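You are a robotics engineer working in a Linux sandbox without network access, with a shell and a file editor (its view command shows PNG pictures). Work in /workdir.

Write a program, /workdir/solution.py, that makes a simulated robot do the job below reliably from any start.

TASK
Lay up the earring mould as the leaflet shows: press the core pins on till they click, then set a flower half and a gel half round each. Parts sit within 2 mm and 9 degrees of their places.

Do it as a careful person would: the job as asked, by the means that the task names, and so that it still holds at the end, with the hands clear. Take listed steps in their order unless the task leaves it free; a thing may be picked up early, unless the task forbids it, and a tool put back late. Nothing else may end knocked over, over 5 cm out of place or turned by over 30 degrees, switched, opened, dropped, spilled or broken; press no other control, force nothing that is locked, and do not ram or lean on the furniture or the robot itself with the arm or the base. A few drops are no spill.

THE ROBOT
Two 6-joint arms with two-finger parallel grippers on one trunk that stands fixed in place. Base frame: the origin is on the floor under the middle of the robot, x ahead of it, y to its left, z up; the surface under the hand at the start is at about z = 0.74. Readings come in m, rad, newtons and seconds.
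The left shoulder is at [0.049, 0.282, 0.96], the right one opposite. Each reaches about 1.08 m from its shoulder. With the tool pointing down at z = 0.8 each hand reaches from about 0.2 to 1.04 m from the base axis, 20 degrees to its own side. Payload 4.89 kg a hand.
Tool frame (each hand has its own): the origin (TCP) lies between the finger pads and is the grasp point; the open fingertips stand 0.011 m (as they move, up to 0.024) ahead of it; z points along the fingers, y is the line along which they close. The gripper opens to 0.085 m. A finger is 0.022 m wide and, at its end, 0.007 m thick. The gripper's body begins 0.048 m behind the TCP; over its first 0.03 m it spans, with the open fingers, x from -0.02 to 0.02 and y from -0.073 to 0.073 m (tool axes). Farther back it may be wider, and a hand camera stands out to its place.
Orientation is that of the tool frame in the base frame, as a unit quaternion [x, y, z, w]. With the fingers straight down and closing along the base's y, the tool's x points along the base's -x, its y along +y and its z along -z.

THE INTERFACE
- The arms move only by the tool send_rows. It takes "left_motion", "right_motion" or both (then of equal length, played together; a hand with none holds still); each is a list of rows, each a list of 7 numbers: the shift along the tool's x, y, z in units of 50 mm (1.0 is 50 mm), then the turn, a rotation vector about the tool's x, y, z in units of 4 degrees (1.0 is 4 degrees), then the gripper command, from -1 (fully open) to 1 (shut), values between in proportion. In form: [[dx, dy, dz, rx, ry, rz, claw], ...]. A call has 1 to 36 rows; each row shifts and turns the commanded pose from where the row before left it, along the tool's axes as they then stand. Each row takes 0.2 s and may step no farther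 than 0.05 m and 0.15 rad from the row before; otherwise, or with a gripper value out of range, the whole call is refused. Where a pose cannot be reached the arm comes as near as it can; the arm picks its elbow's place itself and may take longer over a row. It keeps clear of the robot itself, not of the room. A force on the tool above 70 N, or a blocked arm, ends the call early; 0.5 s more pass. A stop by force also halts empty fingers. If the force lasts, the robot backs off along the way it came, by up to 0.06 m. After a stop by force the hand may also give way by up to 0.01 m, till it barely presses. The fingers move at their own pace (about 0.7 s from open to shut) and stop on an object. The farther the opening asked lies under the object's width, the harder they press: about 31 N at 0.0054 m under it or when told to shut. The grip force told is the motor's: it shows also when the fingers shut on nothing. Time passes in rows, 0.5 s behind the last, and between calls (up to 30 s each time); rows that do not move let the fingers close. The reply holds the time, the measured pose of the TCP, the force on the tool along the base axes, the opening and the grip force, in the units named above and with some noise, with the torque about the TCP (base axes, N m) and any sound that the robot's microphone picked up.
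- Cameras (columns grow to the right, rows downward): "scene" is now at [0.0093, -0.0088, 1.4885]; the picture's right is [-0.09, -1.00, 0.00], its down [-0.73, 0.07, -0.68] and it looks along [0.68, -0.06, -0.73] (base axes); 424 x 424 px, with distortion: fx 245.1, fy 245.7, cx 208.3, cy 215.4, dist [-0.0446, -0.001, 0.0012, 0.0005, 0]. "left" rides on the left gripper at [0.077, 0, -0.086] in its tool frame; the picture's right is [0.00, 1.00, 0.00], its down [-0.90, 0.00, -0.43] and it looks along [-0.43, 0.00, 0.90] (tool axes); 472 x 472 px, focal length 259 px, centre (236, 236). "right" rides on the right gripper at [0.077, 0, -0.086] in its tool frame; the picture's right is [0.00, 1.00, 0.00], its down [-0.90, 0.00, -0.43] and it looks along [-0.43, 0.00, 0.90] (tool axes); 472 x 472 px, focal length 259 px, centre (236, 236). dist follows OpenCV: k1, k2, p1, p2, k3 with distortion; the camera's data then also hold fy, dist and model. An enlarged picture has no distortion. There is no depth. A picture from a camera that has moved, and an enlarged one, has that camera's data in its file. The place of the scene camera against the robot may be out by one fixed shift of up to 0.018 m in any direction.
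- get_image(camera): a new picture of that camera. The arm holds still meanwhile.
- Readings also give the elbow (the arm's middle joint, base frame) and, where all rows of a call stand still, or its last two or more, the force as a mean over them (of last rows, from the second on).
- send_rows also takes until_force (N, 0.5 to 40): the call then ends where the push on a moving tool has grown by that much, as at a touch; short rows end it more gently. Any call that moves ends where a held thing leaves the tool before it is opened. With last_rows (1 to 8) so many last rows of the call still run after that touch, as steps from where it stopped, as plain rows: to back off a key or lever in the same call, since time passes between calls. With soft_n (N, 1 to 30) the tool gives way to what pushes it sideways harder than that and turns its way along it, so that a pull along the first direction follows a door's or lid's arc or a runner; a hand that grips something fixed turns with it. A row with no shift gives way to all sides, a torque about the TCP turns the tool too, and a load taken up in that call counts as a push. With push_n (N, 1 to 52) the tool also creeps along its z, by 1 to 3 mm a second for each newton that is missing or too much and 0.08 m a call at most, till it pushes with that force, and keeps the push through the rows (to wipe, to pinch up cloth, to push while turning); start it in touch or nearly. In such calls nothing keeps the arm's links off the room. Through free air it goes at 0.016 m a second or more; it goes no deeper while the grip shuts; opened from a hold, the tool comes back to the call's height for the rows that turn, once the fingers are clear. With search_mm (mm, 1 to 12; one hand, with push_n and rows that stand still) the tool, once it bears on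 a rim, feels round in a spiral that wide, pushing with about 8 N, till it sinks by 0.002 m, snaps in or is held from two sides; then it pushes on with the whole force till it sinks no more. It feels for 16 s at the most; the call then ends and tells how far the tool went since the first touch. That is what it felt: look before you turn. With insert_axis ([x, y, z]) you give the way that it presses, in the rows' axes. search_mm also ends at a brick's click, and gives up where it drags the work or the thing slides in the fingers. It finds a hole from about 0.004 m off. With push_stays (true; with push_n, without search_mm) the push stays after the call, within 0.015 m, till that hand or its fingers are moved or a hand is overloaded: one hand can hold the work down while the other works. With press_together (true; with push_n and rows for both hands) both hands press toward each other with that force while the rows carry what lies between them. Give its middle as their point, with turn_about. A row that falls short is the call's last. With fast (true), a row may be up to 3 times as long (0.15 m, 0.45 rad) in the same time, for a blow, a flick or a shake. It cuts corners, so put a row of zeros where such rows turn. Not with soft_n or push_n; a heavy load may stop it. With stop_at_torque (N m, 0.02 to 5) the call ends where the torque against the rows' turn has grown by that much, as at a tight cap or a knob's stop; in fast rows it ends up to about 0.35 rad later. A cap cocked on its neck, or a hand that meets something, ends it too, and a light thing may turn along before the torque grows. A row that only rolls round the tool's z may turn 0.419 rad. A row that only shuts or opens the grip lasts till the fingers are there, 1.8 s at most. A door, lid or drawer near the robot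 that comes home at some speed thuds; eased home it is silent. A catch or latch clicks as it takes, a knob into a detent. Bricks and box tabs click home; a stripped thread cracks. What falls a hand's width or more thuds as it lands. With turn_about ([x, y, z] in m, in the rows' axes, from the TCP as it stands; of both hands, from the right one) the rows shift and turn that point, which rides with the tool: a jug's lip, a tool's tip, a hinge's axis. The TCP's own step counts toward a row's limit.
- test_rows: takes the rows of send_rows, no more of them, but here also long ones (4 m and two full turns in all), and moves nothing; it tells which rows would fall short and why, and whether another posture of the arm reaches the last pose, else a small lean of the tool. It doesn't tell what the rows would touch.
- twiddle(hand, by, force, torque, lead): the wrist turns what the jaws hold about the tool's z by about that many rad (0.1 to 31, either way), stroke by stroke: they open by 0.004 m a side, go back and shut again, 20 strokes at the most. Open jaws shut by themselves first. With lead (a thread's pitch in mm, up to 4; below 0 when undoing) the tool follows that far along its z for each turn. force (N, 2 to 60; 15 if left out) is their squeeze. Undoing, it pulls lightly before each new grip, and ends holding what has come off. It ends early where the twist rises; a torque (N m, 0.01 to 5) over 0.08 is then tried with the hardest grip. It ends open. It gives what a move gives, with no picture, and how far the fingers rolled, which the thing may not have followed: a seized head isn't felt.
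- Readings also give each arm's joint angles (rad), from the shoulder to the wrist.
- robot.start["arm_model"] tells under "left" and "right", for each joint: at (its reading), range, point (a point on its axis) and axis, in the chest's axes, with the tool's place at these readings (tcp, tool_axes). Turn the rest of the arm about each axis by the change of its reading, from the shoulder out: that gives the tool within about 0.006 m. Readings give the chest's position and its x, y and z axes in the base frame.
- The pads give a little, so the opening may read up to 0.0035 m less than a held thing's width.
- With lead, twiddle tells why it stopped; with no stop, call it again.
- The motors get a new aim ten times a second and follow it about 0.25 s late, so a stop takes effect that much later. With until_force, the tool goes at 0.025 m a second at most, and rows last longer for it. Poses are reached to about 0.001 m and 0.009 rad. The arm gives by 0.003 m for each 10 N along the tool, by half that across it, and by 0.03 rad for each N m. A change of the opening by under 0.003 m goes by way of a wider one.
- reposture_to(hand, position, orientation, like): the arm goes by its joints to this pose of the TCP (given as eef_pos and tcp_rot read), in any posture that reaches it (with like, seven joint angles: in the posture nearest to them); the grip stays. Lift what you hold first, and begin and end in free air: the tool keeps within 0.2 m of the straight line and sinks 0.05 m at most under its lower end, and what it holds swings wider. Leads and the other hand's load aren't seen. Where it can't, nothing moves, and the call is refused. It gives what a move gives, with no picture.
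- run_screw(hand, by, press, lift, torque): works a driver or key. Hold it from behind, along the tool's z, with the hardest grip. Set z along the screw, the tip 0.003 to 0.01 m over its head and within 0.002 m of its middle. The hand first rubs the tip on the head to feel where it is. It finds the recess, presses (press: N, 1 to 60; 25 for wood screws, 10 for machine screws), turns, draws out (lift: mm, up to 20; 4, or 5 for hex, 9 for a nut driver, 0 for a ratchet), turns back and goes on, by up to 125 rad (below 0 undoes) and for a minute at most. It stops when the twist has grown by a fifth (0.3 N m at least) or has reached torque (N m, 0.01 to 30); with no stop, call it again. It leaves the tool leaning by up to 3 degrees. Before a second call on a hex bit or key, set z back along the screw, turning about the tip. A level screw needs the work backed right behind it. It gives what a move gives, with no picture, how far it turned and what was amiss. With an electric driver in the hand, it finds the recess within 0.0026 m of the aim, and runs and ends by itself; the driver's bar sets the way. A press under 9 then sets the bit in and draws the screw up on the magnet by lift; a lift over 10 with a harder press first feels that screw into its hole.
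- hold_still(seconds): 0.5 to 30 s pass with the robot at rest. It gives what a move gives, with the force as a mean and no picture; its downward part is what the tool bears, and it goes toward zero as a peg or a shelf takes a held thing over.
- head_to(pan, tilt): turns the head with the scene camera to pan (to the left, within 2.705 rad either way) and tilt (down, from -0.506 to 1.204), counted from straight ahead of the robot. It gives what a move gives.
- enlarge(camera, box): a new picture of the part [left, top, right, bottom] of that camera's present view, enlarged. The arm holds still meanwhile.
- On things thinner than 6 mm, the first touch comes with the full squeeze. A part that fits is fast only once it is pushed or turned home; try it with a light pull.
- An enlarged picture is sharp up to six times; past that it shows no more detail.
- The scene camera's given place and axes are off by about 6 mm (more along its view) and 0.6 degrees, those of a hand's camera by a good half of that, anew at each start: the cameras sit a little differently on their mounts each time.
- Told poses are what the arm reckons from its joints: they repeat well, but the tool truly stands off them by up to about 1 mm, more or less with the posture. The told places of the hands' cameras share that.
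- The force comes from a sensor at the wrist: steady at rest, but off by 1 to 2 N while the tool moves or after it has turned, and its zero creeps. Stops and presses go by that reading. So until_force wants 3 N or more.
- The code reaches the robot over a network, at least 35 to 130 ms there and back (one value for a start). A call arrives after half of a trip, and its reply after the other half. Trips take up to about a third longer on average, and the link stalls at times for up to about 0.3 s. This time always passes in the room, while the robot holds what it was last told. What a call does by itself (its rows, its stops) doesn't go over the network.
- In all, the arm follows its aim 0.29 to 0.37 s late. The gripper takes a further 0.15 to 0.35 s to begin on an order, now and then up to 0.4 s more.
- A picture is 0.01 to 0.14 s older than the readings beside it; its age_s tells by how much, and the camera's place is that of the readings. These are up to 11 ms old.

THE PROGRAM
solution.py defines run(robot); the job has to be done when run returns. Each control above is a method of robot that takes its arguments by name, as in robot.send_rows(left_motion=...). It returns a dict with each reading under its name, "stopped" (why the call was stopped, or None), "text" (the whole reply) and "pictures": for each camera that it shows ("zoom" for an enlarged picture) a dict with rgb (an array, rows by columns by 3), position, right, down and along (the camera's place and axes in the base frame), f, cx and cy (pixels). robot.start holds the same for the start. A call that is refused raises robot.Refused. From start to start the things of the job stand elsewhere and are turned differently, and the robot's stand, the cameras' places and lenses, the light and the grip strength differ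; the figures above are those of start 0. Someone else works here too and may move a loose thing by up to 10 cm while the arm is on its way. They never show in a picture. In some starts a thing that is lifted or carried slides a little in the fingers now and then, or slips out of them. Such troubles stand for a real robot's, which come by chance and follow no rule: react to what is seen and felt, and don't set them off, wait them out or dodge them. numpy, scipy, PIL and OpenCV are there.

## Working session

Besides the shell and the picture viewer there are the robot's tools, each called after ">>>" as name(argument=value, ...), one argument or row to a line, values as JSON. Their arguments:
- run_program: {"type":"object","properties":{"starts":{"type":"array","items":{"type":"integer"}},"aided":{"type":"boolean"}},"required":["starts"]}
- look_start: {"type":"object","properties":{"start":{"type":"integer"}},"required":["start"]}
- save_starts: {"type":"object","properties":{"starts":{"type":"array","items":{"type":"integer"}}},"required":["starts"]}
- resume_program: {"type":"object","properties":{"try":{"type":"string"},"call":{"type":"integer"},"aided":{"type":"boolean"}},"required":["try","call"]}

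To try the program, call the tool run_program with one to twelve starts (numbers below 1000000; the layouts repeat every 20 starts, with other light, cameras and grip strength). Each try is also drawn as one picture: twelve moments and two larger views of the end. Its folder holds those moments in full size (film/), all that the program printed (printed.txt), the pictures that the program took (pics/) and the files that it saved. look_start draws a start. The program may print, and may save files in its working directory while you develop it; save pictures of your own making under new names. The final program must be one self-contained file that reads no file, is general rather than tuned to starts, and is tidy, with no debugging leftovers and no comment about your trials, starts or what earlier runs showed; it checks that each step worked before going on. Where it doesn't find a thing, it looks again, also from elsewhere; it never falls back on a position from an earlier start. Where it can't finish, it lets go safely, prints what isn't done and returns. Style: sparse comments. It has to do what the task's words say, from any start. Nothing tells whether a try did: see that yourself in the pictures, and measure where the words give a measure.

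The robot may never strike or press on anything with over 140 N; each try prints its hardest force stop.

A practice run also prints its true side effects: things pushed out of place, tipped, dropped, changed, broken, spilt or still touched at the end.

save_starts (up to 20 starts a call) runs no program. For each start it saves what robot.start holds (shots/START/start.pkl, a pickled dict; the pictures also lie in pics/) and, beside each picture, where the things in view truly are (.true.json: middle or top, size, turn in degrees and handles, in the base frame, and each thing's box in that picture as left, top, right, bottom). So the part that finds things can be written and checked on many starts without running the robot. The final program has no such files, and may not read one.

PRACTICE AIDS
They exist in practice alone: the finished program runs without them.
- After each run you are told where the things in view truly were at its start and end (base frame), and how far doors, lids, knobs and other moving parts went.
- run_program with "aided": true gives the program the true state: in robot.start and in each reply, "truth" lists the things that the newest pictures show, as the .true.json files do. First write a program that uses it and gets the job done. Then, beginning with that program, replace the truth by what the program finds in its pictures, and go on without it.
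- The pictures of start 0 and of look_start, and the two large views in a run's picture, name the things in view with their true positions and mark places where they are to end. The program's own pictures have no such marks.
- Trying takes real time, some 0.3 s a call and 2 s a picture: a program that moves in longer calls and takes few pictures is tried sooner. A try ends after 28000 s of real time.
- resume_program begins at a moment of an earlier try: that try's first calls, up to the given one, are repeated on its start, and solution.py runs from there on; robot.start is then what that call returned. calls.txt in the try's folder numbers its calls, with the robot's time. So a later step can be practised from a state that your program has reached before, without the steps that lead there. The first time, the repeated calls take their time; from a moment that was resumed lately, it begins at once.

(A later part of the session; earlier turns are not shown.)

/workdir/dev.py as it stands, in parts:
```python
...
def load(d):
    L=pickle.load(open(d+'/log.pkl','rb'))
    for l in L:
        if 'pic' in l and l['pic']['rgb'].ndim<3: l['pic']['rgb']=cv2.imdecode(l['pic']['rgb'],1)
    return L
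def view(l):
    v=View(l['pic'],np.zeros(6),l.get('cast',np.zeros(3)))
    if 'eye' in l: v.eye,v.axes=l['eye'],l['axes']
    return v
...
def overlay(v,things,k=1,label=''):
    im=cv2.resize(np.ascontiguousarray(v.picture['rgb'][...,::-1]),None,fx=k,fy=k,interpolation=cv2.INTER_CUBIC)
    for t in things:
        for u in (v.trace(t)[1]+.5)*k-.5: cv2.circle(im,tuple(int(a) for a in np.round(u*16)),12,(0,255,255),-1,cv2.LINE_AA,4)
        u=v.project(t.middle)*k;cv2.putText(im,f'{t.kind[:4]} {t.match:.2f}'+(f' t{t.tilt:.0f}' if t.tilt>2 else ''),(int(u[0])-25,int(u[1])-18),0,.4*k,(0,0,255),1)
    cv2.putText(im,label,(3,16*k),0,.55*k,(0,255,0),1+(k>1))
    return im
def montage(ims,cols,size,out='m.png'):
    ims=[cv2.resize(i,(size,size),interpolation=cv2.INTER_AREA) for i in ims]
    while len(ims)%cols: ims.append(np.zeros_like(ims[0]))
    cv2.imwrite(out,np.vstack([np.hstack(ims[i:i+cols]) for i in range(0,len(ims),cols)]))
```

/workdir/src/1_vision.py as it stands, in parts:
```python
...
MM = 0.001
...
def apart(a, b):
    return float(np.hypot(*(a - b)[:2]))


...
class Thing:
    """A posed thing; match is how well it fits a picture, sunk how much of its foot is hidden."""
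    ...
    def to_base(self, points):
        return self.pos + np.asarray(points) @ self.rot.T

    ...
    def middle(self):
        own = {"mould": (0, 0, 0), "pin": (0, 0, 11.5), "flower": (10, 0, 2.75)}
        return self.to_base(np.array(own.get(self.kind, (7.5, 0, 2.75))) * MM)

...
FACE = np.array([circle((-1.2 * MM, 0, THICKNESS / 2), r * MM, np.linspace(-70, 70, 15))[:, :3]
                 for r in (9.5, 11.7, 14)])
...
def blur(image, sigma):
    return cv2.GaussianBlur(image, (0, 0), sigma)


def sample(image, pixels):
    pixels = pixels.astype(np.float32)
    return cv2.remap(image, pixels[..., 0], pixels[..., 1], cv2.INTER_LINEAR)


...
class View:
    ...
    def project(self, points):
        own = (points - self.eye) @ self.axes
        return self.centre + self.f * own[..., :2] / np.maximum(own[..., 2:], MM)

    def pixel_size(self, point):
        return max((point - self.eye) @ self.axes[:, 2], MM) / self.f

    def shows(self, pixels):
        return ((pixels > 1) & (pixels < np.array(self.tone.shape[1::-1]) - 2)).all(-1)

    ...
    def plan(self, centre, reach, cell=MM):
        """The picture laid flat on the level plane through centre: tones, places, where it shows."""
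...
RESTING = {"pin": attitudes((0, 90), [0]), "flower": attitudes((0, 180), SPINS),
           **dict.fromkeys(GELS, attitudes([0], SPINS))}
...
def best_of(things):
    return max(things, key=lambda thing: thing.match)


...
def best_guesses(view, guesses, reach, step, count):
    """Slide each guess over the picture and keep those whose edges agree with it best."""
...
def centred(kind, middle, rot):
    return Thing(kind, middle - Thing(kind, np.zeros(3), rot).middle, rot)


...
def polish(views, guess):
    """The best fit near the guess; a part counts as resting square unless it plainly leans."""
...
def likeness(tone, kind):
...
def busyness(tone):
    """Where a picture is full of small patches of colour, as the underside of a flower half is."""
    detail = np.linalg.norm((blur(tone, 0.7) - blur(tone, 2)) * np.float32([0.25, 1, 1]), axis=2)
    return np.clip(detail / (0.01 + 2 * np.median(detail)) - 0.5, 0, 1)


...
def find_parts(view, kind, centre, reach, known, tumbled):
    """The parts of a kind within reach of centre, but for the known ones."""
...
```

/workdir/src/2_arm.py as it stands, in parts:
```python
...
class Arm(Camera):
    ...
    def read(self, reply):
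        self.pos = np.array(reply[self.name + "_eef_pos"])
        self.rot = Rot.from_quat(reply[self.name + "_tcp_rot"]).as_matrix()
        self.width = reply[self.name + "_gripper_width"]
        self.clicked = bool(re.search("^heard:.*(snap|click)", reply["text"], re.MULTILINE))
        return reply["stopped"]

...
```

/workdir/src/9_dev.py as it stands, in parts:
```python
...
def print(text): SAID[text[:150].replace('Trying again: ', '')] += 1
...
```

```bash
cd /workdir; cat src/3_job.py
```

```text
# ---------------------------------------------------------------- the job

PLACES = list(product(("pin", "flower", "gel"), range(len(CELLS))))
KINDS = ("pin", "flower", *GELS)
HOVER, CARRY, WIDE = 38 * MM, 25 * MM, 30 * MM
REACH, YAW_LIMIT = 0.91, 115
TRIES = 45
# Stands for looking at the mould: side, lead of the camera, shift towards the shoulder, height.
STANDS = ((-1, 0.07, 0.09, 0.14), (-1, 0.03, 0, 0.06), (1, 0.03, 0, 0.06), (1, 0, 0.09, 0.14))
LOOKOUTS = grid((0, -0.19, 0.13), (0, -0.17, 0.17, -0.33, 0.33))
# The board, the stops and the mould in the mould's frame: front, back, half width, top.
BLOCKS = ((-0.116, 0.416, 0.351, BOARD), (-0.094, 0.094, 0.046, PEDESTAL),
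          (-0.06, 0.06, 0.074, PEDESTAL), (-0.085, 0.085, 0.065, 0.0))


class Mishap(Exception):
    """A step went wrong in a way that another try can mend."""


@dataclass
class Grip:
    """Where the fingertips go, the tool's axes, the part's width there and the opening before."""
    tips: np.ndarray
    rot: np.ndarray
    width: float
    gap: float
    cost: float = 0.0


def yaw_of(rot):
    return wrap(bearing(rot[:, 1]) - 90)


def crosswise(yaw):
    return yaw - np.copysign(90, yaw)


def seatable(part, rot):
    """Whether a part taken with these tool axes can go straight into the mould."""
    return part.tilt < 8 and (part.kind == "pin" or abs(part.rot[:, 1] @ rot[:, 1]) > 0.99)


def pinch(skin):
    """How closing pads meet these points, given from the fingertips: the width and how unsure it is."""
    def between(margin):
        return skin[(np.abs(skin[:, 0]) < 11 * MM - margin) & (skin[:, 2] < -margin)]

    held, core = between(0), between(1.5 * MM)
    if len(held) < 4:
        return 0.0, 100.0
    width = np.ptp(held[:, 1])
    one, other = (held[side * held[:, 1] > (side * held[:, 1]).max() - 0.25 * MM][:, ::2] for side in (1, -1))
    skew = np.linalg.norm(one[:, None] - other, axis=2).min() / (width + 10 * MM)
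    wedge = (width - np.ptp(core[:, 1])) / MM if len(core) else 4
    return width, 25 * skew + 2 * min(wedge, 4)


class Job:
    def __init__(self, robot):
        self.head = Head(robot, "scene")
        self.arms = [Arm(robot, name) for name in ("right", "left")]
        self.arm = self.mould = self.colours = self.urgent = None
        self.parts, self.pedestals, self.failed, self.done = [], [], [], set()
        self.searched = 0

    def place(self, step, cell):
        """Where a step's part belongs: flowers on the inner side of the pin, gels by their dot."""
        side = CELLS[cell][1] * (1 if step == "gel" else -1)
        kind = self.colours[cell] if step == "gel" else step
        sunk = -FLOOR * (step != "pin" or ("flower", cell) in self.done)
        return self.mould.carry(Thing(kind, STUDS[cell] + FLOOR * UP, turn("z", 90 * side), sunk=sunk))

    def placed(self):
        return [self.place(*key) for key in self.done]

    def undone(self):
        return [key for key in PLACES if key not in self.done]

    def nearest_arm(self, point):
        return min(self.arms, key=lambda arm: apart(arm.root, point))

    def hover(self, point, rot, gap, height=HOVER):
        """Bring the empty hand's fingertips above the point, this high over the mould."""
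        pos = np.r_[point[:2], self.mould.pos[2] + height] - rot[:, 2] * fingertip(gap)
        stopped = self.arm.travel(self.arm.drawn_in(pos), rot, gap=gap)
        if stopped:
            raise Mishap(f"the arm was {stopped}")

    # ------------------------------------------------------------ finding things

    def find_mould(self):
        sightings = []
        for spot in ((0.65, 0), (0.55, -0.35), (0.55, 0.35)):
            for guess in mould_guesses(self.head.face(np.r_[spot, TABLE_Z])):
                if all(mould.match < 0.5 for mould, _ in sightings):
                    self.head.face(guess.pos)
                    view = self.head.look(guess.pos, 0.32)
                    sightings.append((fit_mould(view, (mould_guesses(view) or [guess])[0], 6), view))
            if any(mould.match > 0.33 for mould, _ in sightings):
                mould, view = max(sightings, key=lambda sighting: sighting[0].match)
                if view is not sightings[-1][1]:
                    self.head.face(mould.pos)
                self.head.cast = self.head.cast + np.median(dot_tones(view, mould)[:, 1], 0) * (0, 1, 1)
                return replace(mould, rot=turn("z", mould.heading))
        raise Stuck("the mould is not in sight")

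    def loose_parts(self, view, mould, centre, reach, kinds, tumbled):
        """The parts in a view that are not laid up yet; mould is where that camera has it."""
        known = [mould.carry(self.mould.relate(part)) for part in self.placed()]
        found = distinct([mould.relate(part) for kind in kinds
                          for part in find_parts(view, kind, centre, reach, known, kind in tumbled)])
        return [self.mould.carry(part) for part in found if TABLE - 5 * MM < part.middle[2] < 30 * MM
                and (part.middle[0] < 0.215 or abs(part.middle[1]) > 0.25)]

    def survey(self, missing=(), wide=False):
        """List the loose parts with the scene camera; the missing kinds may lie any way up."""
        for arm in self.arms:
            arm.park()
        seen = self.find_mould()
        if not self.head.mould or apart(seen.pos, self.head.mould.pos) > 0.015:
            self.head.mould = self.mould = seen
            for arm in self.arms:
                arm.mould = None
        tiles = grid((0, -0.3), (0, 0.29, -0.29, 0.55, -0.55)) if wide else grid([0], (0, 0.29, -0.29))
        self.parts = distinct([part for centre in seen.to_base(tiles) for part in self.loose_parts(
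            self.head.look(centre, 0.36), seen, centre, 0.24, KINDS, missing)])

    def peer(self, own, yaw, missing):
        """Look for the missing kinds with a hand camera, round a spot given in the mould's frame."""
        self.use(self.nearest_arm(self.mould.to_base(own)))
        centre = self.mould.to_base(own + PEDESTAL * UP)
        self.hover(centre - 0.04 * down(yaw)[:, 0], down(yaw), 0.085, 0.12)
        found = self.loose_parts(self.arm.look(centre, 0.22), self.mould, centre, 0.13, missing, missing)
        self.parts = distinct(self.parts + found)

    def search(self, missing):
        """Look in ever more places till a missing part turns up, be it in its own cavity."""
        looks = [self.audit]
        for yaw in (0, 80, -80):
            looks.append(partial(self.survey, missing, wide=yaw != 0))
            looks += [partial(self.peer, own, yaw, missing) for own in LOOKOUTS]
        done = set(self.done)
        while done == self.done and not any(part.kind in missing for part in self.parts):
            if self.searched == len(looks):
                raise Stuck(f"no loose {' or '.join(sorted(missing))} part is to be found")
            self.searched += 1
            looks[self.searched - 1]()

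    def lose_mould(self):
        self.head.mould = None
        raise Mishap("the mould is not where it was seen")

    def calibrate(self, arm):
        """Find the mould and the hand camera's mount together, from four stands, and read the dots."""
        sightings, outward = [], bearing(self.mould.pos - arm.root)
        for side, ahead, inward, height in STANDS:
            rot = down(outward + 90 * side)
            self.hover(self.mould.pos - ahead * rot[:, 0] + inward * down(outward)[:, 0], rot, 0.085, height)
            view = arm.look(self.mould.pos, 0.22)
            fit = fit_mould(view, self.mould, 2)
            if fit.match > 0.33:
                self.mould = replace(fit, rot=turn("z", fit.heading))
                sightings.append((view, fit))
        if len(sightings) < 3:
            self.lose_mould()
        mount, self.mould = fit_mount(sightings, arm.mount)
        # Pictures leave open how far the camera is behind the fingertips; a touch settles it.
        rise = self.feel(self.mould.to_base((-0.026, 0, 0)), rot, 11 * MM, slack=22 * MM)
        P('  cal', mm(mount), 0, mm(self.mould.pos), 'rise', mm(rise))  # DEV
        if abs(rise) > 20 * MM:
            self.lose_mould()
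        arm.mount = mount - np.r_[rise * LENS_AXES[2], 0, 0, 0]
        arm.mould = replace(self.mould, pos=self.mould.pos + rise * UP)
        # Glare bleaches the dots, so each is read where its colour is strongest.
        tones = zip(*(dot_tones(*sighting) for sighting in sightings))
        dots, white = zip(*(max(readings, key=lambda tone: np.hypot(*tone[0, 1:])) for readings in tones))
        arm.cast = arm.cast + np.median(white, axis=0) * (0, 1, 1)
        self.colours = self.colours or min(
            permutations(GELS * 2), key=lambda kinds: sum(map(hue_gap, dots, kinds)))

    def feel(self, point, rot, gap, force=4, slack=12 * MM):
        """How far above the point the fingertips meet something."""
        arm, pos = self.arm, point + fingertip(gap) * UP
        self.hover(point, rot, gap)
        if not arm.move((pos + slack * UP, rot), until_force=6):
            arm.lower(pos - slack * UP, force)
        height = arm.pos[2] - fingertip(arm.width) - point[2]
        self.let_go()
        return height

    def use(self, arm):
        for other in self.arms:
            if other is not arm:
                other.park()
        self.arm = arm
        if not arm.mould:
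            self.calibrate(arm)
        self.mould = arm.mould

    def track_mould(self, view):
        """Follow the mould's play between its stops by the dots in view."""
        shifts = np.array([find_dot(view, dot) - dot for dot in self.mould.to_base(DOTS)])
        P('  dots', mm(shifts[~np.isnan(shifts[:, 0]), :2]))  # DEV
        if not np.isnan(shifts).all():
            self.mould = self.arm.mould = replace(self.mould, pos=self.mould.pos + np.nanmedian(shifts, 0))
        elif refine([view], self.mould, (MM, MM, 0), 0).match < 0.25:
            self.lose_mould()

    def view_cell(self, cell):
        view = self.arm.look(self.mould.to_base(STUDS[cell]) + 0.02 * self.arm.rot[:, 0], 0.16)
        self.track_mould(view)
        return view

    def inspect(self, part, span):
        """The loose part of this kind that is now at or near the part's place, and the view of it."""
        view = self.arm.look(part.middle, span)
        found = self.loose_parts(view, self.mould, part.middle, 0.65 * span, [part.kind], [part.kind])
        found = [new for new in found
                 if not any(coincide(new, other) for other in self.parts if other is not part)]
        return max(found, default=None, key=lambda new: new.match - apart(new.middle, part.middle)), view

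    def locate(self, part):
        """Hover over a part till a close look finds it right under the hand."""
        yaw, turned = yaw_of(self.plan_grip(part).rot), False
        for _ in range(5):
            self.hover(part.middle, down(yaw), 50 * MM)
            for span in (0.07, 0.16, 0.3):
                seen, view = self.inspect(part, span)
                if seen:
                    break
            if seen and span < 0.1 and apart(seen.middle, part.middle) < 15 * MM:
                return self.note(part, self.measure(seen, view))
            if seen:
                part = self.note(part, seen)
            elif turned:
                break
            else:
                yaw, turned = crosswise(yaw), True
        self.note(part, None)

    def note(self, old, new):
        self.parts = [part for part in self.parts if part is not old] + [new] * bool(new)
        self.urgent = new
        if not new:
            raise Mishap(f"the {old.kind} part is not where it was")
        return new

    def measure(self, part, view):
        """Settle a part's pose: by the level it stands on, or else by a look from another side."""
        levels = self.mould.pos[2] + np.array([TABLE, BOARD, PEDESTAL, 0])
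        rise, ray = min(levels - part.pos[2], key=abs), part.middle - view.eye
        if part.tilt < 1 and abs(rise) < 2 * MM and part.match > 0.75:
            return replace(part, pos=part.pos + ray * rise / ray[2])
        self.hover(part.middle, down(crosswise(yaw_of(self.arm.rot))), 50 * MM)
        other = self.arm.look(part.middle, 0.07)
        found = self.loose_parts(other, self.mould, part.middle, 0.04, [part.kind], [part.kind])
        part = best_of([confirm([view, other], part)] + [confirm([other, view], new) for new in found])
        return part if part.match > 0.55 else None

    # ------------------------------------------------------------ taking and putting down

    def relief(self, part):
        """A function that tells how high things stand round a part, but for the part itself."""
        bumps = [(*self.mould.to_base((*spot[:2], PEDESTAL)), 11 * MM) for spot in self.pedestals]
        for thing in self.parts + self.placed():
            if thing is not part and apart(thing.middle, part.middle) < 0.07:
                core = thing.to_base(SPINE if thing.kind == "pin" else FACE[1]) + 2.7 * MM * UP
                bumps += [(*spot, 2.5 * MM) for spot in thing.skin[::3]] + [(*spot, 4 * MM) for spot in core]
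        bumps = np.reshape(bumps, (-1, 4))

        def highest(points):
            x, y, _ = self.mould.to_own(points).T
            tops = [top for front, back, half_width, top in BLOCKS
                    if ((x > front) & (x < back) & (np.abs(y) < half_width)).any()]
            met = (np.linalg.norm(points[:, None, :2] - bumps[:, :2], axis=2) < bumps[:, 3]).any(0)
            return max([self.mould.pos[2] + max([TABLE] + tops), *bumps[met, 2]])

        return highest

    def plan_grip(self, part):
        """The surest grip from above that meets nothing else and has not failed before."""
        skin, highest, grips = part.skin, self.relief(part), []
        pins = np.reshape([thing.pos for thing in self.placed() if thing.kind == "pin"], (-1, 3))
        deepest = max(skin[:, 2].min() + 0.7 * MM, skin[:, 2].max() - 12.5 * MM)
        if part.kind == "pin":
            centre, natural = part.middle, bearing(part.rot[:, 2]) if abs(part.tilt - 90) < 80 else 0
        else:
            centre, natural = part.to_base((3 * MM, 0, THICKNESS / 2)), yaw_of(part.rot) + 180
        for turned, shift, room in product(range(-180, 180, 15), range(-12, 13, 3), (5, 2)):
            rot = down(natural + turned)
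            if abs(yaw_of(rot)) > YAW_LIMIT:
                continue
            own = (skin - centre) @ rot - (shift * MM, 0, 0)
            across = own[np.abs(own[:, 0]) < 12 * MM, 1]
            if len(across) < 20:
                continue
            tips = centre + rot @ (shift * MM, (across.min() + across.max()) / 2, 0)
            gap = np.ptp(across) + 2 * room * MM
            swept = np.linspace(np.ptp(across) / 2 + MM, gap / 2 + 8 * MM, 4)
            soles = tips + grid(np.linspace(-11.5, 11.5, 7) * MM, np.r_[swept, -swept]) @ rot.T
            tips[2] = max(deepest, highest(soles) + 0.4 * MM)
            width, cost = pinch((skin - tips) @ rot)
            # Fingers that shut round a seated pin would lift the whole mould.
            if width < WIDE and (np.abs((pins - tips) @ rot)[:, :2] < (18 * MM, gap / 2)).all(1).any():
                continue
            hand = self.mould.to_own(tips + grid((-0.02, 0.07), (-0.06, 0.06)) @ rot.T)
            cost += 100 * max(0, hand[:, 0].max() - 0.22, np.abs(hand[:, 1]).max() - 0.41)
            cost += 0.5 * (tips[2] - deepest) / MM + abs(shift) / 6 + abs(turned) / 400 - room / 10
            cost += sum(4 for old in self.failed
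                        if apart(old.tips, tips) < 7 * MM and abs(old.rot[:, 1] @ rot[:, 1]) > 0.95)
            grips.append(Grip(tips, rot, width, gap, cost - 2 * seatable(part, rot)))
        if not grips:
            raise Mishap(f"the fingers cannot get at the {part.kind} part")
        return min(grips, key=lambda grip: grip.cost)

    def take(self, part, grip):
        arm, rot = self.arm, grip.rot
        pos = grip.tips - rot[:, 2] * fingertip(grip.width)
        P('  grip', mm(grip.tips), round(yaw_of(rot)), mm([grip.width, grip.gap]), round(grip.cost, 1))  # DEV
        self.failed.append(grip)
        self.hover(grip.tips, rot, grip.gap)
        if arm.move((pos, rot), step=5 * MM, until_force=5):
            if arm.pos[2] > pos[2] + 2 * MM:
                raise Mishap("the fingers met something on the way down")
            arm.move((arm.pos + 0.5 * MM * UP, rot))
        arm.grip(grip.width - 5 * MM if grip.width >= WIDE else 0)
        if arm.width < arm.gap + 2 * MM or arm.width > grip.width + 3 * MM:
            arm.grip(grip.gap)
            raise Mishap(f"the fingers did not close on the {part.kind} part")
        if part.kind == "pin" and part.tilt < 8:
            part = replace(part, rot=part.rot @ turn("z", yaw_of(rot) - part.heading))
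        arm.held = arm.tool.relate(replace(part, pos=part.pos + rot[:, 1] * ((arm.pos - pos) @ rot[:, 1])))
        self.parts = [other for other in self.parts if not coincide(other, part)]
        stopped = arm.move((arm.aim + 12 * MM * UP, rot), step=5 * MM, until_force=8)
        self.check_hold()
        if stopped:
            self.let_go()
            raise Mishap("what the fingers closed on does not come away")
        self.failed.pop()

    def check_hold(self):
        arm = self.arm
        if arm.width < arm.gap + 1.5 * MM:
            part, arm.held = arm.tool.carry(arm.held), None
            self.note(None, centred(part.kind, np.r_[part.middle[:2], self.mould.pos[2] + PEDESTAL], part.rot))
            raise Mishap(f"the {part.kind} part slipped out of the fingers")

    def underside(self, rot):
        """How far the fingers or the held part reach below the TCP with these tool axes."""
        soles = grid((-11 * MM, 11 * MM), np.array([-1, 1]) * (self.arm.width / 2 + 7 * MM))
        return -(np.vstack([soles + fingertip(self.arm.width) * UP, self.arm.held.skin]) @ rot[2]).min()

    def carry(self, pos, rot):
        """Bring the held part, clear of the pins, to above this pose of the tool."""
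        arm = self.arm
        height = self.mould.pos[2] + CARRY + max(self.underside(rot), self.underside(arm.rot))
        stopped = arm.travel(np.r_[pos[:2], height], rot, step=0.025)
        self.check_hold()
        if stopped:
            raise Mishap(f"the arm was {stopped}")

    def let_go(self):
        arm = self.arm
        if arm.held:
            arm.grip(arm.width + 7 * MM)
            arm.held = None
        height = self.mould.pos[2] + HOVER + fingertip(arm.width)
        if arm.aim[2] < height - 2 * MM:
            arm.move((np.r_[arm.aim[:2], height], arm.aim_rot))

    def free_spot(self):
        """A bare place on the table in front of the board."""
        def rating(spot):
            room = min([apart(spot + (ahead, 0, 0), part.middle)
                        for part in self.parts for ahead in (0, 0.06)] + [0.1])
            return room - 0.05 * apart(spot, self.arm.pos)

        return max(self.mould.to_base(grid([-0.21], np.linspace(-0.2, 0.3, 11)) + TABLE * UP), key=rating)

    def put_down(self, rot):
        """Set the held part down on the bare table, with the tool's axes as given."""
        arm, spot = self.arm, self.free_spot()
        pos = np.r_[(spot - rot @ arm.held.middle)[:2], spot[2] + self.underside(rot)]
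        self.carry(pos, rot)
        arm.move((pos + 12 * MM * UP, rot), until_force=6)
        self.check_hold()
        arm.lower(pos - 5 * MM * UP, force=3)
        self.note(None, squared(arm.tool.carry(arm.held)))
        self.let_go()

    def set_aside(self):
        """Put the held part down so that it is a step nearer to standing the right way up."""
        part = Thing("tool", np.zeros(3), down(0)).carry(self.arm.held)
        top = part.rot[:, 2] * (-1 if part.kind in GELS and part.tilt > 90 else 1)
        tilt, axis = angle_between(top, UP), np.cross(top, UP)
        axis = axis / np.linalg.norm(axis) if np.linalg.norm(axis) > 0.01 else np.array([0, 1, 0])
        if part.kind == "pin" and 35 < tilt < 150:
            yaw, lean = -bearing(top), 0
        elif part.kind == "flower" and tilt > 105:
            yaw, lean = wrap(180 - part.heading), max(tilt - 180, -30)
        else:
            yaw, lean = yaw_of(self.arm.rot), min(tilt, 32)
        lean = Rot.from_rotvec(np.radians(lean) * axis).as_matrix()
        self.put_down(turn("z", np.clip(yaw, -YAW_LIMIT, YAW_LIMIT)) @ lean @ down(0))

    def swing_up(self, part):
        """Raise a lying pin or an overturned flower half, if it lies ready for that in the open."""
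        if part.kind == "pin" and abs(part.tilt - 90) < 10:
            heading, nip, width = bearing(part.rot[:, 2]), part.to_base(14 * MM * UP), 11.2 * MM
        elif part.kind == "flower" and part.tilt > 170:
            heading, nip, width = wrap(part.heading + 180), part.to_base((3 * MM, 0, 0)), 35.4 * MM
        else:
            return False
        if abs(heading) > 40 or self.mould.to_own(part.middle)[0] > -0.18:
            return False
        rot = down(heading, 52)
        corner = np.r_[nip[:2], self.mould.pos[2] + TABLE + 0.7 * MM]
        self.take(part, Grip(corner + 11 * MM * rot[:, 0], rot, width, width + 10 * MM))
        self.put_down(down(heading, 52 - 90))
        return True

    # ------------------------------------------------------------ laying up

    def aim_at(self, step, cell):
        """Carry the part over its place and measure both; returns the tool's pose that seats it."""
        arm = self.arm

        def seating():
            place = self.place(step, cell)
            return arm.pose_for(replace(place, rot=np.eye(3)) if step == "pin" else place)

        self.carry(*seating())
        self.view_cell(cell)
        part = arm.tool.carry(arm.held)
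        seen = fit_held(arm.look(part.middle, 0.06), part, arm.rot)
        P('  held', part.kind, mm(arm.tool.relate(seen).pos - arm.held.pos), Rot.from_matrix(arm.tool.relate(seen).rot @ arm.held.rot.T).as_rotvec(degrees=True), round(seen.match, 2))  # DEV
        if seen.match > 0.5:
            arm.held = arm.tool.relate(seen)
        if seen.match <= 0.5 or seen.tilt > 15:
            raise Mishap(f"the {part.kind} part has slid in the fingers")
        return seating()

    def press_pin(self, cell):
        arm = self.arm
        pos, rot = self.aim_at("pin", cell)
        self.approach(rot, pos + 12 * MM * UP)
        arm.lower(pos - 7 * MM * UP, force=14)
        self.check_hold()
        P('  press', mm(arm.pos - pos), arm.clicked)  # DEV
        if not arm.clicked:
            arm.move((arm.aim, rot), push_n=18, search_mm=4)
            self.check_hold()
            P('  search', mm(arm.pos - pos), arm.clicked)  # DEV
        if not arm.clicked and arm.pos[2] > pos[2] + MM:
            raise Mishap("the pin did not click")
        return arm.clicked

    def set_half(self, step, cell):
        """Lower the half beside the pin, slide its notch up to the pin and sink it into the cavity."""
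        arm = self.arm
        pos, rot = self.aim_at(step, cell)
        beside = pos + 3 * MM * self.place(step, cell).rot[:, 0]
        self.approach(rot, np.r_[beside[:2], arm.aim[2]], beside + 11 * MM * UP, pos + 9 * MM * UP)
        for _ in range(2):
            if arm.pos[2] > pos[2] + 4 * MM:
                arm.lower(pos - MM * UP, force=3.5)
        P('  off', mm(arm.pos - pos))  # DEV

    def approach(self, rot, *route):
        stopped = self.arm.move(*((pos, rot) for pos in route), step=5 * MM, until_force=6)
        self.check_hold()
        if stopped:
            raise Mishap("the part met something above its place")

    def is_down(self, step, cell):
        """Press on a pin's top, or on a half astride its pin, and feel whether it is right down."""
        place = self.place(step, cell)
        if step == "pin":
            height = self.feel(place.to_base(PIN_LENGTH * UP), down(0), 0, force=14)
        else:
            height = self.feel(place.to_base((9 * MM, 0, THICKNESS)), down(place.heading + 180), 17 * MM)
        P('  pat', mm(height))  # DEV
        return abs(height) < 1.3 * MM

    def looks_seated(self, view, step, cell):
        place = self.place(step, cell)
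        seen = refine([view], place, (MM, MM, 0), (0, 0, 4))
        turned = 0 if step == "pin" else abs(wrap(seen.heading - place.heading))
        P('  seat', step, cell, mm(seen.middle - place.middle)[:2], round(turned, 1), round(seen.match, 2), has_colour(view, seen))  # DEV
        return (seen.match > 0.5 and apart(seen.middle, place.middle) < 1.7 * MM and turned < 7
                and has_colour(view, seen))

    def verify(self, step, cell, clicked=False):
        """Tick a place off if its part sits there by touch and by sight, else strike it off."""
        self.done.discard((step, cell))
        if clicked or self.is_down(step, cell):
            view = self.view_cell(cell)
            if self.looks_seated(view, step, cell):
                self.done.add((step, cell))
                self.parts = [part for part in self.parts if not coincide(part, self.place(step, cell))]
        return (step, cell) in self.done

    def fill(self, step, cell, part):
        arm = self.arm
        part = self.locate(part)
        self.searched = 0
        for key in self.undone():
            place = self.place(*key)
            if place.kind == part.kind and apart(place.middle, part.middle) < 4 * MM and part.tilt < 25:
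                if self.verify(*key):
                    return
        if self.swing_up(part):
            return
        grip = self.plan_grip(part)
        self.take(part, grip)
        if not seatable(part, grip.rot) or apart(arm.root, self.place(step, cell).pos) > REACH:
            return self.set_aside()
        clicked = self.press_pin(cell) if step == "pin" else self.set_half(step, cell)
        self.let_go()
        if not self.verify(step, cell, clicked):
            self.note(None, replace(self.place(step, cell), sunk=0))
            raise Mishap(f"the {part.kind} part does not sit in its place")

    def choose(self, step, cells):
        """The part to take next, with the arm and the cell that suit it best."""
        def stretch(way):
            arm, part, cell = way
            place = self.place(step, cell).pos
            far = max(apart(arm.root, part.middle), apart(arm.root, place), 0.86)
            return far + 0.02 * (arm is not self.arm) + 0.01 * apart(part.middle, place)

        def priority(way):
            arm, part, _ = way
            return (part is self.urgent, part.match > 0.65, part.tilt < 20,
                    arm is not self.nearest_arm(self.mould.pos), stretch(way))

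        ways = [[(arm, part, cell) for arm in self.arms for cell in cells
                 if self.place(step, cell).kind == part.kind] for part in self.parts]
        return max((min(options, key=stretch) for options in ways if options), default=None, key=priority)

    def audit(self):
        """Look over the whole mould, and check each place that does not look as it should."""
        self.use(self.nearest_arm(self.mould.pos))
        self.hover(self.mould.pos - 0.02 * down(0)[:, 0], down(0), 0.085, 0.08)
        view = self.arm.look(self.mould.pos, 0.17)
        self.track_mould(view)
        doubted = [key for key in PLACES if self.looks_seated(view, *key) != (key in self.done)]
        P('  audit', doubted)  # DEV
        for key in doubted:
            self.verify(*key)

    def advance(self):
        """Get one part nearer to its place."""
        if not self.head.mould:
            self.survey()
            self.pedestals = self.pedestals or [
                self.mould.to_own(part.middle) for part in self.parts if part.kind != "pin"]
        if not self.colours:
            self.use(self.nearest_arm(self.mould.pos))
            self.parts = [self.mould.carry(self.head.mould.relate(part)) for part in self.parts]
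        step = self.undone()[0][0]
        cells = [cell for other, cell in self.undone() if other == step]
        way = self.choose(step, cells)
        if not way:
            return self.search({self.place(step, cell).kind for cell in cells})
        arm, part, cell = way
        self.use(arm)
        self.fill(step, cell, part)
        if all((step, cell) in self.done for cell in cells):
            self.audit()

    def clear_hand(self):
        if self.arm:
            with suppress(Mishap):
                if self.arm.held:
                    self.set_aside()
            self.let_go()

    def lay_up(self):
        for _ in range(TRIES):
            try:
                self.advance()
            except Mishap as mishap:
                print(f"Trying again: {mishap}.")
                P('MISHAP', mishap)  # DEV
                self.clear_hand()
            if not self.undone():
                return
        raise Stuck("too many tries went wrong")


def run(robot):
    job = Job(robot)
    try:
        job.lay_up()
        print("The mould is laid up.")
    except (Stuck, robot.Refused) as reason:
        missing = ", ".join(f"{step} {cell + 1}" for step, cell in job.undone())
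        print(f"Stopped: {reason}. Not done, by cavity: {missing}.")
    with suppress(Stuck, robot.Refused):
        job.clear_hand()
        for arm in job.arms:
            arm.park()
```

```bash
cd /workdir; cat src/9_dev.py; cat build.sh; cat ed.py; cat sm.py; cat dev.py; cat cr.py; cat lm.py; ls runs | tail -30; du -sh runs; df -h . | tail -1
```

```text
# ================================================================ DEV HARNESS
import pickle, traceback, time, sys, builtins
np.set_printoptions(suppress=True, linewidth=250, precision=2)
DROP = 0.0
OUT = open('out.txt', 'w'); LOG = []
def P(*a): builtins.print(*a, file=OUT, flush=True)
def mm(v): return np.round(np.asarray(v) * 1000, 1).tolist()
def show(t): return None if t is None else f"{t.kind}@{mm(t.middle)} h{bearing(t.rot[:, 2 if t.kind == 'pin' else 0]):.1f} t{t.tilt:.1f} m{t.match:.2f}"
Thing.__repr__ = show
def callers():
    f, names = sys._getframe(2), []
    while f and f.f_code.co_name != 'run':
        if f.f_code.co_name not in ('move', 'look', 'picture', 'wrapped', '<genexpr>', '<listcomp>'): names.append(f.f_code.co_name)
        f = f.f_back
    return '<'.join(names[:2])
class Spy:
    def __init__(s, robot):
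        s.robot, s.start, s.Refused, s.n = robot, dict(robot.start), robot.Refused, 0
        global RNG; s.drops = 0; RNG = np.random.default_rng(int(robot.start['pictures']['scene']['rgb'].sum()))
    def __getattr__(s, name):
        def call(**k):
            if DROP and name == 'send_rows':
                f, chain = sys._getframe(1), []
                while f: chain.append(f.f_code.co_name); f = f.f_back
                key = [x for x in k if 'motion' in x][0]; rows = k[key]
                if 'aim_at' in chain and len(rows) > 3 and s.drops < 8 and RNG.random() < DROP:
                    i = RNG.integers(0, len(rows)) if RNG.random() < 0.6 else len(rows) - RNG.integers(1, 4); s.drops += 1
                    r = s.robot.send_rows(**{key: [r_[:6] + [r_[6] if j < i else r_[6] - 0.45] for j, r_ in enumerate(rows)]}); s.n += 1
                    P('MISHAP (dropped by test)', r['stopped'])
                    r2 = s.robot.send_rows(**{key: [[0] * 6 + [rows[0][6]]]}); s.n += 1
                    return dict(r2, stopped=r['stopped'])
            r = getattr(s.robot, name)(**k); s.n += 1; who = callers()
            if name in ('enlarge', 'get_image'):
                pic = list(r['pictures'].values())[0]
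                LOG.append(dict(tag=who, cam=k['camera'], pic=pic, truth=r.get('truth'), fits=[], call=s.n))
                P(f'  #{s.n} pic {len(LOG) - 1} {who}')
            elif name == 'send_rows':
                side = 'left' if 'left_motion' in k else 'right'
                extra = [l[:170] for l in r['text'].split('\n') if not l.startswith(('left_', 'right_', 'left joints', 'right joints', 'chest', 'head ', 'clock', 'truth'))]
                e = Rot.from_matrix(Rot.from_quat(r[side + '_tcp_rot']).as_matrix() @ down(0).T).as_euler('ZYX', degrees=True)
                P(f"  #{s.n} t{r['clock']} {side[0]} {who}", mm(r[side + '_eef_pos']), np.round(e, 1).tolist(), 'F', np.asarray(r[side + '_ft_force']).tolist(), 'w', mm(r[side + '_gripper_width']), r[side + '_gripper_force'], {a: b for a, b in k.items() if 'motion' not in a} or '', extra or '')
            return r
        return call
def trace_fn(owner, name):
    fn = owner[name] if isinstance(owner, dict) else getattr(owner, name)
    def wrapped(*a, **k):
        if not isinstance(owner, dict): P('>', name, *[x.name if isinstance(x, Camera) else mm(x) if isinstance(x, np.ndarray) and x.ndim == 1 else x for x in a[1:] if not (isinstance(x, np.ndarray) and x.ndim > 1)])
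        res = fn(*a, **k)
        things = [t for t in (res if isinstance(res, (list, tuple)) else [res]) if isinstance(t, Thing)]
        for v in [x for x in (a[0] if isinstance(a[0], list) else a[:1]) if isinstance(x, View)]:
            for l in LOG[::-1]:
                if l['pic']['rgb'] is v.picture['rgb']:
                    if name == 'confirm': l['fits'] = sorted(l['fits'] * l.get('conf', 0) + [(t.kind, t.pos, t.rot, t.match) for t in things], key=lambda f: -f[3])[:1]; l['conf'] = 1; break
                    l['fits'] += [(t.kind, t.pos, t.rot, t.match) for t in things]
                    l.setdefault('args', []).append((name, [(x.kind, x.pos, x.rot) if isinstance(x, Thing) else [(y.kind, y.pos, y.rot, 0, y.sunk) for y in x] if isinstance(x, list) else x for x in a[1:] if not callable(x)]))
                    break
        P('<', name, res if things or not isinstance(res, (np.ndarray, tuple)) else '')
        return res
    if isinstance(owner, dict): owner[name] = wrapped
    else: setattr(owner, name, wrapped)
for name in ('fit_mould', 'find_parts', 'fit_held', 'confirm'):
    if name in globals(): trace_fn(globals(), name)
if 'Job' in globals():
    for name in ('survey', 'peer', 'verify', 'calibrate', 'fill', 'locate', 'pick', 'press_pin', 'set_half', 'set_aside', 'search', 'measure'):
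        if hasattr(Job, name): trace_fn(Job, name)
_look = Camera.look
def look(self, point, span):
    v = _look(self, point, span); LOG[-1].update(eye=v.eye, axes=v.axes, cast=v.cast, point=point, span=span, mould=self.mould and (self.mould.pos, self.mould.rot)); return v
Camera.look = look
import builtins, collections
SAID = collections.Counter()
def print(text): SAID[text[:150].replace('Trying again: ', '')] += 1
real_run = run
def run(robot):
    t0 = time.process_time()
    try:
        real_run(Spy(robot))
    except Exception:
        P(traceback.format_exc()); builtins.print(traceback.format_exc()[-300:])
    finally:
        builtins.print(dict(SAID))
        for l in LOG:
            l['pic'] = dict(l['pic'], rgb=cv2.imencode('.png', l['pic']['rgb'])[1])
        pickle.dump(LOG, open('log.pkl', 'wb')); P('cpu', time.process_time() - t0)
#!/bin/bash
cd /workdir
if [ "$1" = dev ]; then cat src/[1-9]_*.py | sed "s/^DROP = 0.0/DROP = ${2:-0.0}/" > solution.py; else cat src/[1-8]_*.py | grep -v '# DEV$' > solution.py; fi
python -m py_compile solution.py && wc -l solution.py

def sub(path, old, new):
    s=open(path).read()
    assert s.count(old)==1,(path,old,s.count(old))
    open(path,'w').write(s.replace(old,new))
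def between(path, a, b, new):
    s=open(path).read(); i=s.index(a); j=s.index(b,i)
    open(path,'w').write(s[:i]+new+s[j:])
V,A,J,D='src/1_vision.py','src/2_arm.py','src/3_job.py','src/9_dev.py'
import sys,re
for d in sys.argv[1:]:
    print('==',d)
    out=''
    for l in open(d+'/out.txt'):
        l=l.rstrip()
        if l.startswith('> fill'): out+='\n'+' '.join(l.split()[2:4])+':'
        elif l.startswith('MISHAP'): out+=' !!'+l[6:]
        elif re.match(r'> (survey|peer|set_aside|search)',l): out+=' '+l.split()[1].upper()
        elif l.startswith('  cal'): out+=' CAL '+l.split()[-1]
        elif l.startswith('  held'):
            m=re.match(r'  held \S+ (\[.*?\]) \[(.*?)\] (\S+)',l); out+=' H%s%s %s'%(m[1].replace(' ',''),[round(float(x)) for x in m[2].split()],m[3])
        elif l.startswith('  audit'): out+='\n'+l
        elif re.match(r'  (press|search|off|pat) ',l): out+=' '+l.strip().replace(', ',',')
        elif l.startswith('> verify'): ver=1
        elif l.startswith('< verify'): ver=0
        elif l.startswith('  seat') and ver: out+=' seat '+' '.join(l.split()[3:]).replace(', ',',')
    print(out.replace('True','T').replace('False','F').replace('-0.0','0').replace('0.0,','0,'))
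import pickle,glob,time,sys,json,re,os
for _f in sorted(glob.glob('src/[1-8]_*.py')): exec(open(_f).read())
np.set_printoptions(suppress=True,linewidth=200,precision=2)
def mm(v): return np.round(np.asarray(v)*1000,1).tolist()
def show(t): return f"{t.kind}@{mm(t.middle)} h{bearing(t.rot[:, 2 if t.kind == 'pin' else 0]):.1f} t{t.tilt:.1f} m{t.match:.2f}"
Thing.__repr__=show
def load(d):
    L=pickle.load(open(d+'/log.pkl','rb'))
    for l in L:
        if 'pic' in l and l['pic']['rgb'].ndim<3: l['pic']['rgb']=cv2.imdecode(l['pic']['rgb'],1)
    return L
def view(l):
    v=View(l['pic'],np.zeros(6),l.get('cast',np.zeros(3)))
    if 'eye' in l: v.eye,v.axes=l['eye'],l['axes']
    return v
def fits(l): return [Thing(*f) for f in l['fits']]
def overlay(v,things,k=1,label=''):
    im=cv2.resize(np.ascontiguousarray(v.picture['rgb'][...,::-1]),None,fx=k,fy=k,interpolation=cv2.INTER_CUBIC)
    for t in things:
        for u in (v.trace(t)[1]+.5)*k-.5: cv2.circle(im,tuple(int(a) for a in np.round(u*16)),12,(0,255,255),-1,cv2.LINE_AA,4)
        u=v.project(t.middle)*k;cv2.putText(im,f'{t.kind[:4]} {t.match:.2f}'+(f' t{t.tilt:.0f}' if t.tilt>2 else ''),(int(u[0])-25,int(u[1])-18),0,.4*k,(0,0,255),1)
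    cv2.putText(im,label,(3,16*k),0,.55*k,(0,255,0),1+(k>1))
    return im
def montage(ims,cols,size,out='m.png'):
    ims=[cv2.resize(i,(size,size),interpolation=cv2.INTER_AREA) for i in ims]
    while len(ims)%cols: ims.append(np.zeros_like(ims[0]))
    cv2.imwrite(out,np.vstack([np.hstack(ims[i:i+cols]) for i in range(0,len(ims),cols)]))
exec(open('dev.py').read())
# cr.py n run x,y,z [run x,y,z ...]: last n hand pictures that show the point, cropped
n=int(sys.argv[1]);ims=[]
for d,p in zip(sys.argv[2::2],sys.argv[3::2]):
    p=np.array(eval(p));row=[]
    for i,l in list(enumerate(load(d)))[::-1]:
        if 'eye' not in l: continue
        v=view(l);u=v.project(p);r=0.035/v.pixel_size(p)
        if (u>r*.5).all() and (u<472-r*.5).all():
            im=overlay(v,fits(l));k=250/(2*r)
            im=cv2.warpAffine(im,np.array([[k,0,125-k*u[0]],[0,k,125-k*u[1]]]),(250,250),flags=cv2.INTER_CUBIC)
            cv2.putText(im,f"{d.split('start')[-1]}:{i} {l['tag'][:14]}",(3,14),0,.5,(0,255,0),1);row.append((l['tag'][:4],im))
    keep=[];cnt={}
    for t,im in row:
        cnt[t]=cnt.get(t,0)+1
        if cnt[t]<=dict(surv=1,find=0,peer=2,audi=0).get(t,9): keep.append(im)
    ims+=(keep+[keep[0]*0]*n)[:n]
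montage(ims,n,250)
exec(open('dev.py').read())
# lm.py cols size regex(on "index tag") run...
cols,size,rx=int(sys.argv[1]),int(sys.argv[2]),sys.argv[3];ims=[]
for d in sys.argv[4:]:
    for i,l in enumerate(load(d)):
        if re.search(rx,f"{i} {l['tag']}"):
            ims.append(overlay(view(l),[] if os.environ.get('RAW') else fits(l),1,f"{d.split('start')[-1]}:{i} {l['tag']}"))
print(len(ims));montage(ims[:int(os.environ.get('N',40))],cols,size)
012_start0
012_start1
012_start2
012_start5
014_start1
014_start5
015_start1
016_start0
016_start1
016_start3
016_start5
017_start10
017_start11
017_start12
017_start13
017_start14
017_start4
017_start6
017_start7
017_start8
017_start9
018_start14
018_start15
018_start16
018_start17
018_start18
018_start19
018_start2
018_start9
019_start2
2.2G	runs
/dev/vda        252G  3.7G   78G   5% /
```

```bash
cd /workdir; cat > t16.py <<'E'
exec(open('dev.py').read())
kind=sys.argv[1]
for d,p in zip(sys.argv[2::2],sys.argv[3::2]):
    p=np.array(eval(p));L=load(d);n=0
    first=max(i for i,l in enumerate(L) if l['tag'].startswith('audit'))
    for i,l in list(enumerate(L))[first:first+45]:
        for name,a in l.get('args',[]):
            if name=='find_parts' and a[0]==kind and n<5:
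                v=view(l)
                if not (v.shows(v.project(p)) and np.abs(p-a[1])[:2].max()<a[2]-.01): continue
                t0=time.time()
                fs=find_parts(v,a[0],a[1],a[2],[Thing(*k) for k in a[3]],a[4]);n+=1
                fs=[f for f in fs if -28*MM<f.middle[2]-.763<30*MM and f.middle[0]<l['mould'][0][0]+.215]
                print(d[-7:],i,l['cam'],'%.1fs'%(time.time()-t0),[(f,round(apart(f.middle,p)*1000)) for f in fs],flush=True)
E
timeout 500 python t16.py flower runs/018_start9 .616,-.122,.766 runs/018_start14 .598,-.023,.766 runs/018_start17 .699,-.076,.755
```

```text
_start9 118 scene 27.5s []
_start9 121 right 26.3s []
_start9 123 right 25.6s []
_start9 127 right 22.2s []
_start9 143 scene 27.7s []
start14 109 scene 26.0s []
start14 112 right 28.6s [(flower@[597.4, -23.1, 761.2] h72.9 t180.0 m0.58, 1)]
start14 134 scene 26.2s []
start14 144 right 26.0s []
start17 127 scene 28.9s [(flower@[693.6, -72.2, 769.1] h84.4 t90.0 m0.67, 7)]
start17 130 right 28.1s []
start17 136 right 25.8s [(flower@[698.2, -76.6, 756.9] h85.0 t180.0 m0.77, 1)]
start17 152 scene 30.1s [(flower@[694.7, -72.2, 768.0] h84.2 t90.0 m0.67, 6)]
start17 162 right 29.9s [(flower@[698.2, -79.0, 757.2] h84.2 t180.0 m0.64, 3)]
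```

```bash
cd /workdir; python cr.py 5 runs/018_start9 .616,-.122,.766 runs/018_start14 .598,-.023,.766 runs/018_start17 .699,-.076,.755
```

```text
(no output)
```

View /workdir/m.png

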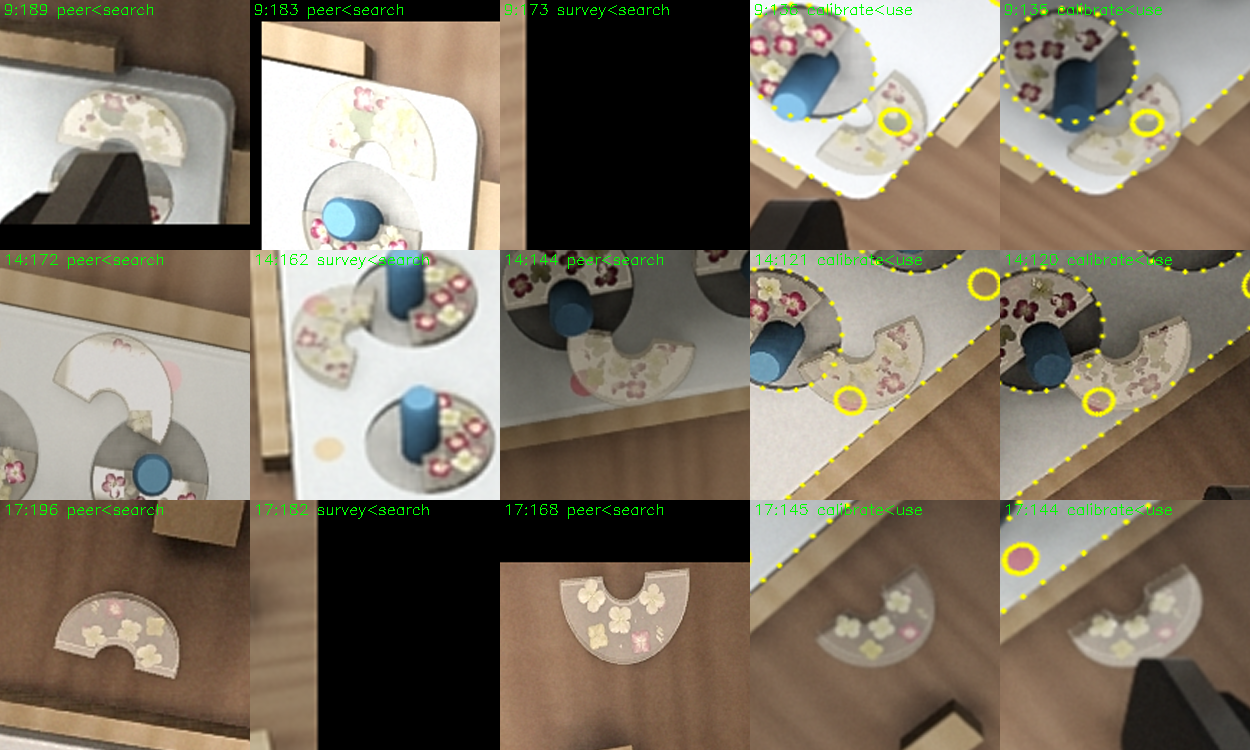

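```bash
cd /workdir; cat > t17.py <<'E'
exec(open('dev.py').read())
kind='flower';ims=[]
for d,p in zip(sys.argv[1::2],sys.argv[2::2]):
    p=np.array(eval(p));L=load(d);n=0
    first=max(i for i,l in enumerate(L) if l['tag'].startswith('audit'))
    for i,l in list(enumerate(L))[first-6:first+60]:
        if 'eye' not in l or l['tag'][:4] not in ('peer','insp','audi') or n>=6: continue
        v=view(l);u=v.project(p);r=0.03/v.pixel_size(p)
        if not ((u>r*.6).all() and (u<472-r*.6).all()): continue
        n+=1
        g=best_guesses(v,[centred(kind,p,rot) for rot in RESTING[kind]],9*MM,1.3*MM,4)
        f=best_of([polish([v],x) for x in g])
        tones=sample(v.tone,v.project(f.to_base(FACE)));mot=np.abs(np.diff(tones[...,1]-tones[...,2])).mean()
        tone,places,shown=v.plan(p,.06)
        sc=[(blur(np.float32(k),6)-blur(np.float32(k),18))[52:68,52:68].max() for k in (likeness(tone,kind),busyness(tone))]
        print(d[-7:],i,l['tag'][:7],l['span'],f,'mot %.3f'%mot,np.round(sc,2),flush=True)
        im=overlay(v,[f]);k=220/(2*r)
        im=cv2.warpAffine(im,np.array([[k,0,110-k*u[0]],[0,k,110-k*u[1]]]),(220,220),flags=cv2.INTER_CUBIC)
        cv2.putText(im,f"{i}",(3,14),0,.5,(0,255,0),1);ims.append(im)
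montage(ims,6,220)
E
timeout 500 python t17.py runs/018_start9 .616,-.122,.766 runs/018_start14 .598,-.023,.766 runs/018_start17 .699,-.076,.755
```

```text
_start9 108 inspect 0.07 flower@[615.6, -121.9, 763.9] h86.6 t0.0 m0.40 mot 0.021 [0.12 0.25]
_start9 114 audit<s 0.17 flower@[616.4, -121.5, 764.3] h86.3 t180.0 m0.45 mot 0.049 [0.06 0.16]
_start9 121 peer<se 0.22 flower@[615.9, -122.1, 765.2] h86.2 t180.0 m0.55 mot 0.027 [0.04 0.25]
_start9 153 peer<se 0.22 flower@[615.6, -121.8, 765.2] h88.6 t180.0 m0.53 mot 0.027 [0.05 0.23]
_start9 155 peer<se 0.22 flower@[615.8, -121.6, 765.0] h85.7 t180.0 m0.48 mot 0.030 [0.04 0.23]
start14 105 audit<s 0.17 flower@[597.0, -23.8, 764.9] h72.1 t163.1 m0.57 mot 0.056 [0.11 0.17]
start14 112 peer<se 0.22 flower@[597.2, -24.0, 764.8] h72.6 t180.0 m0.57 mot 0.045 [0.09 0.23]
start14 144 peer<se 0.22 flower@[597.6, -24.3, 765.0] h69.9 t180.0 m0.54 mot 0.033 [0.07 0.23]
start17 136 peer<se 0.22 flower@[698.3, -77.0, 755.4] h85.0 t180.0 m0.78 mot 0.034 [0.05 0.19]
start17 162 peer<se 0.22 flower@[698.1, -77.5, 754.7] h84.1 t180.0 m0.65 mot 0.037 [0.08 0.25]
```

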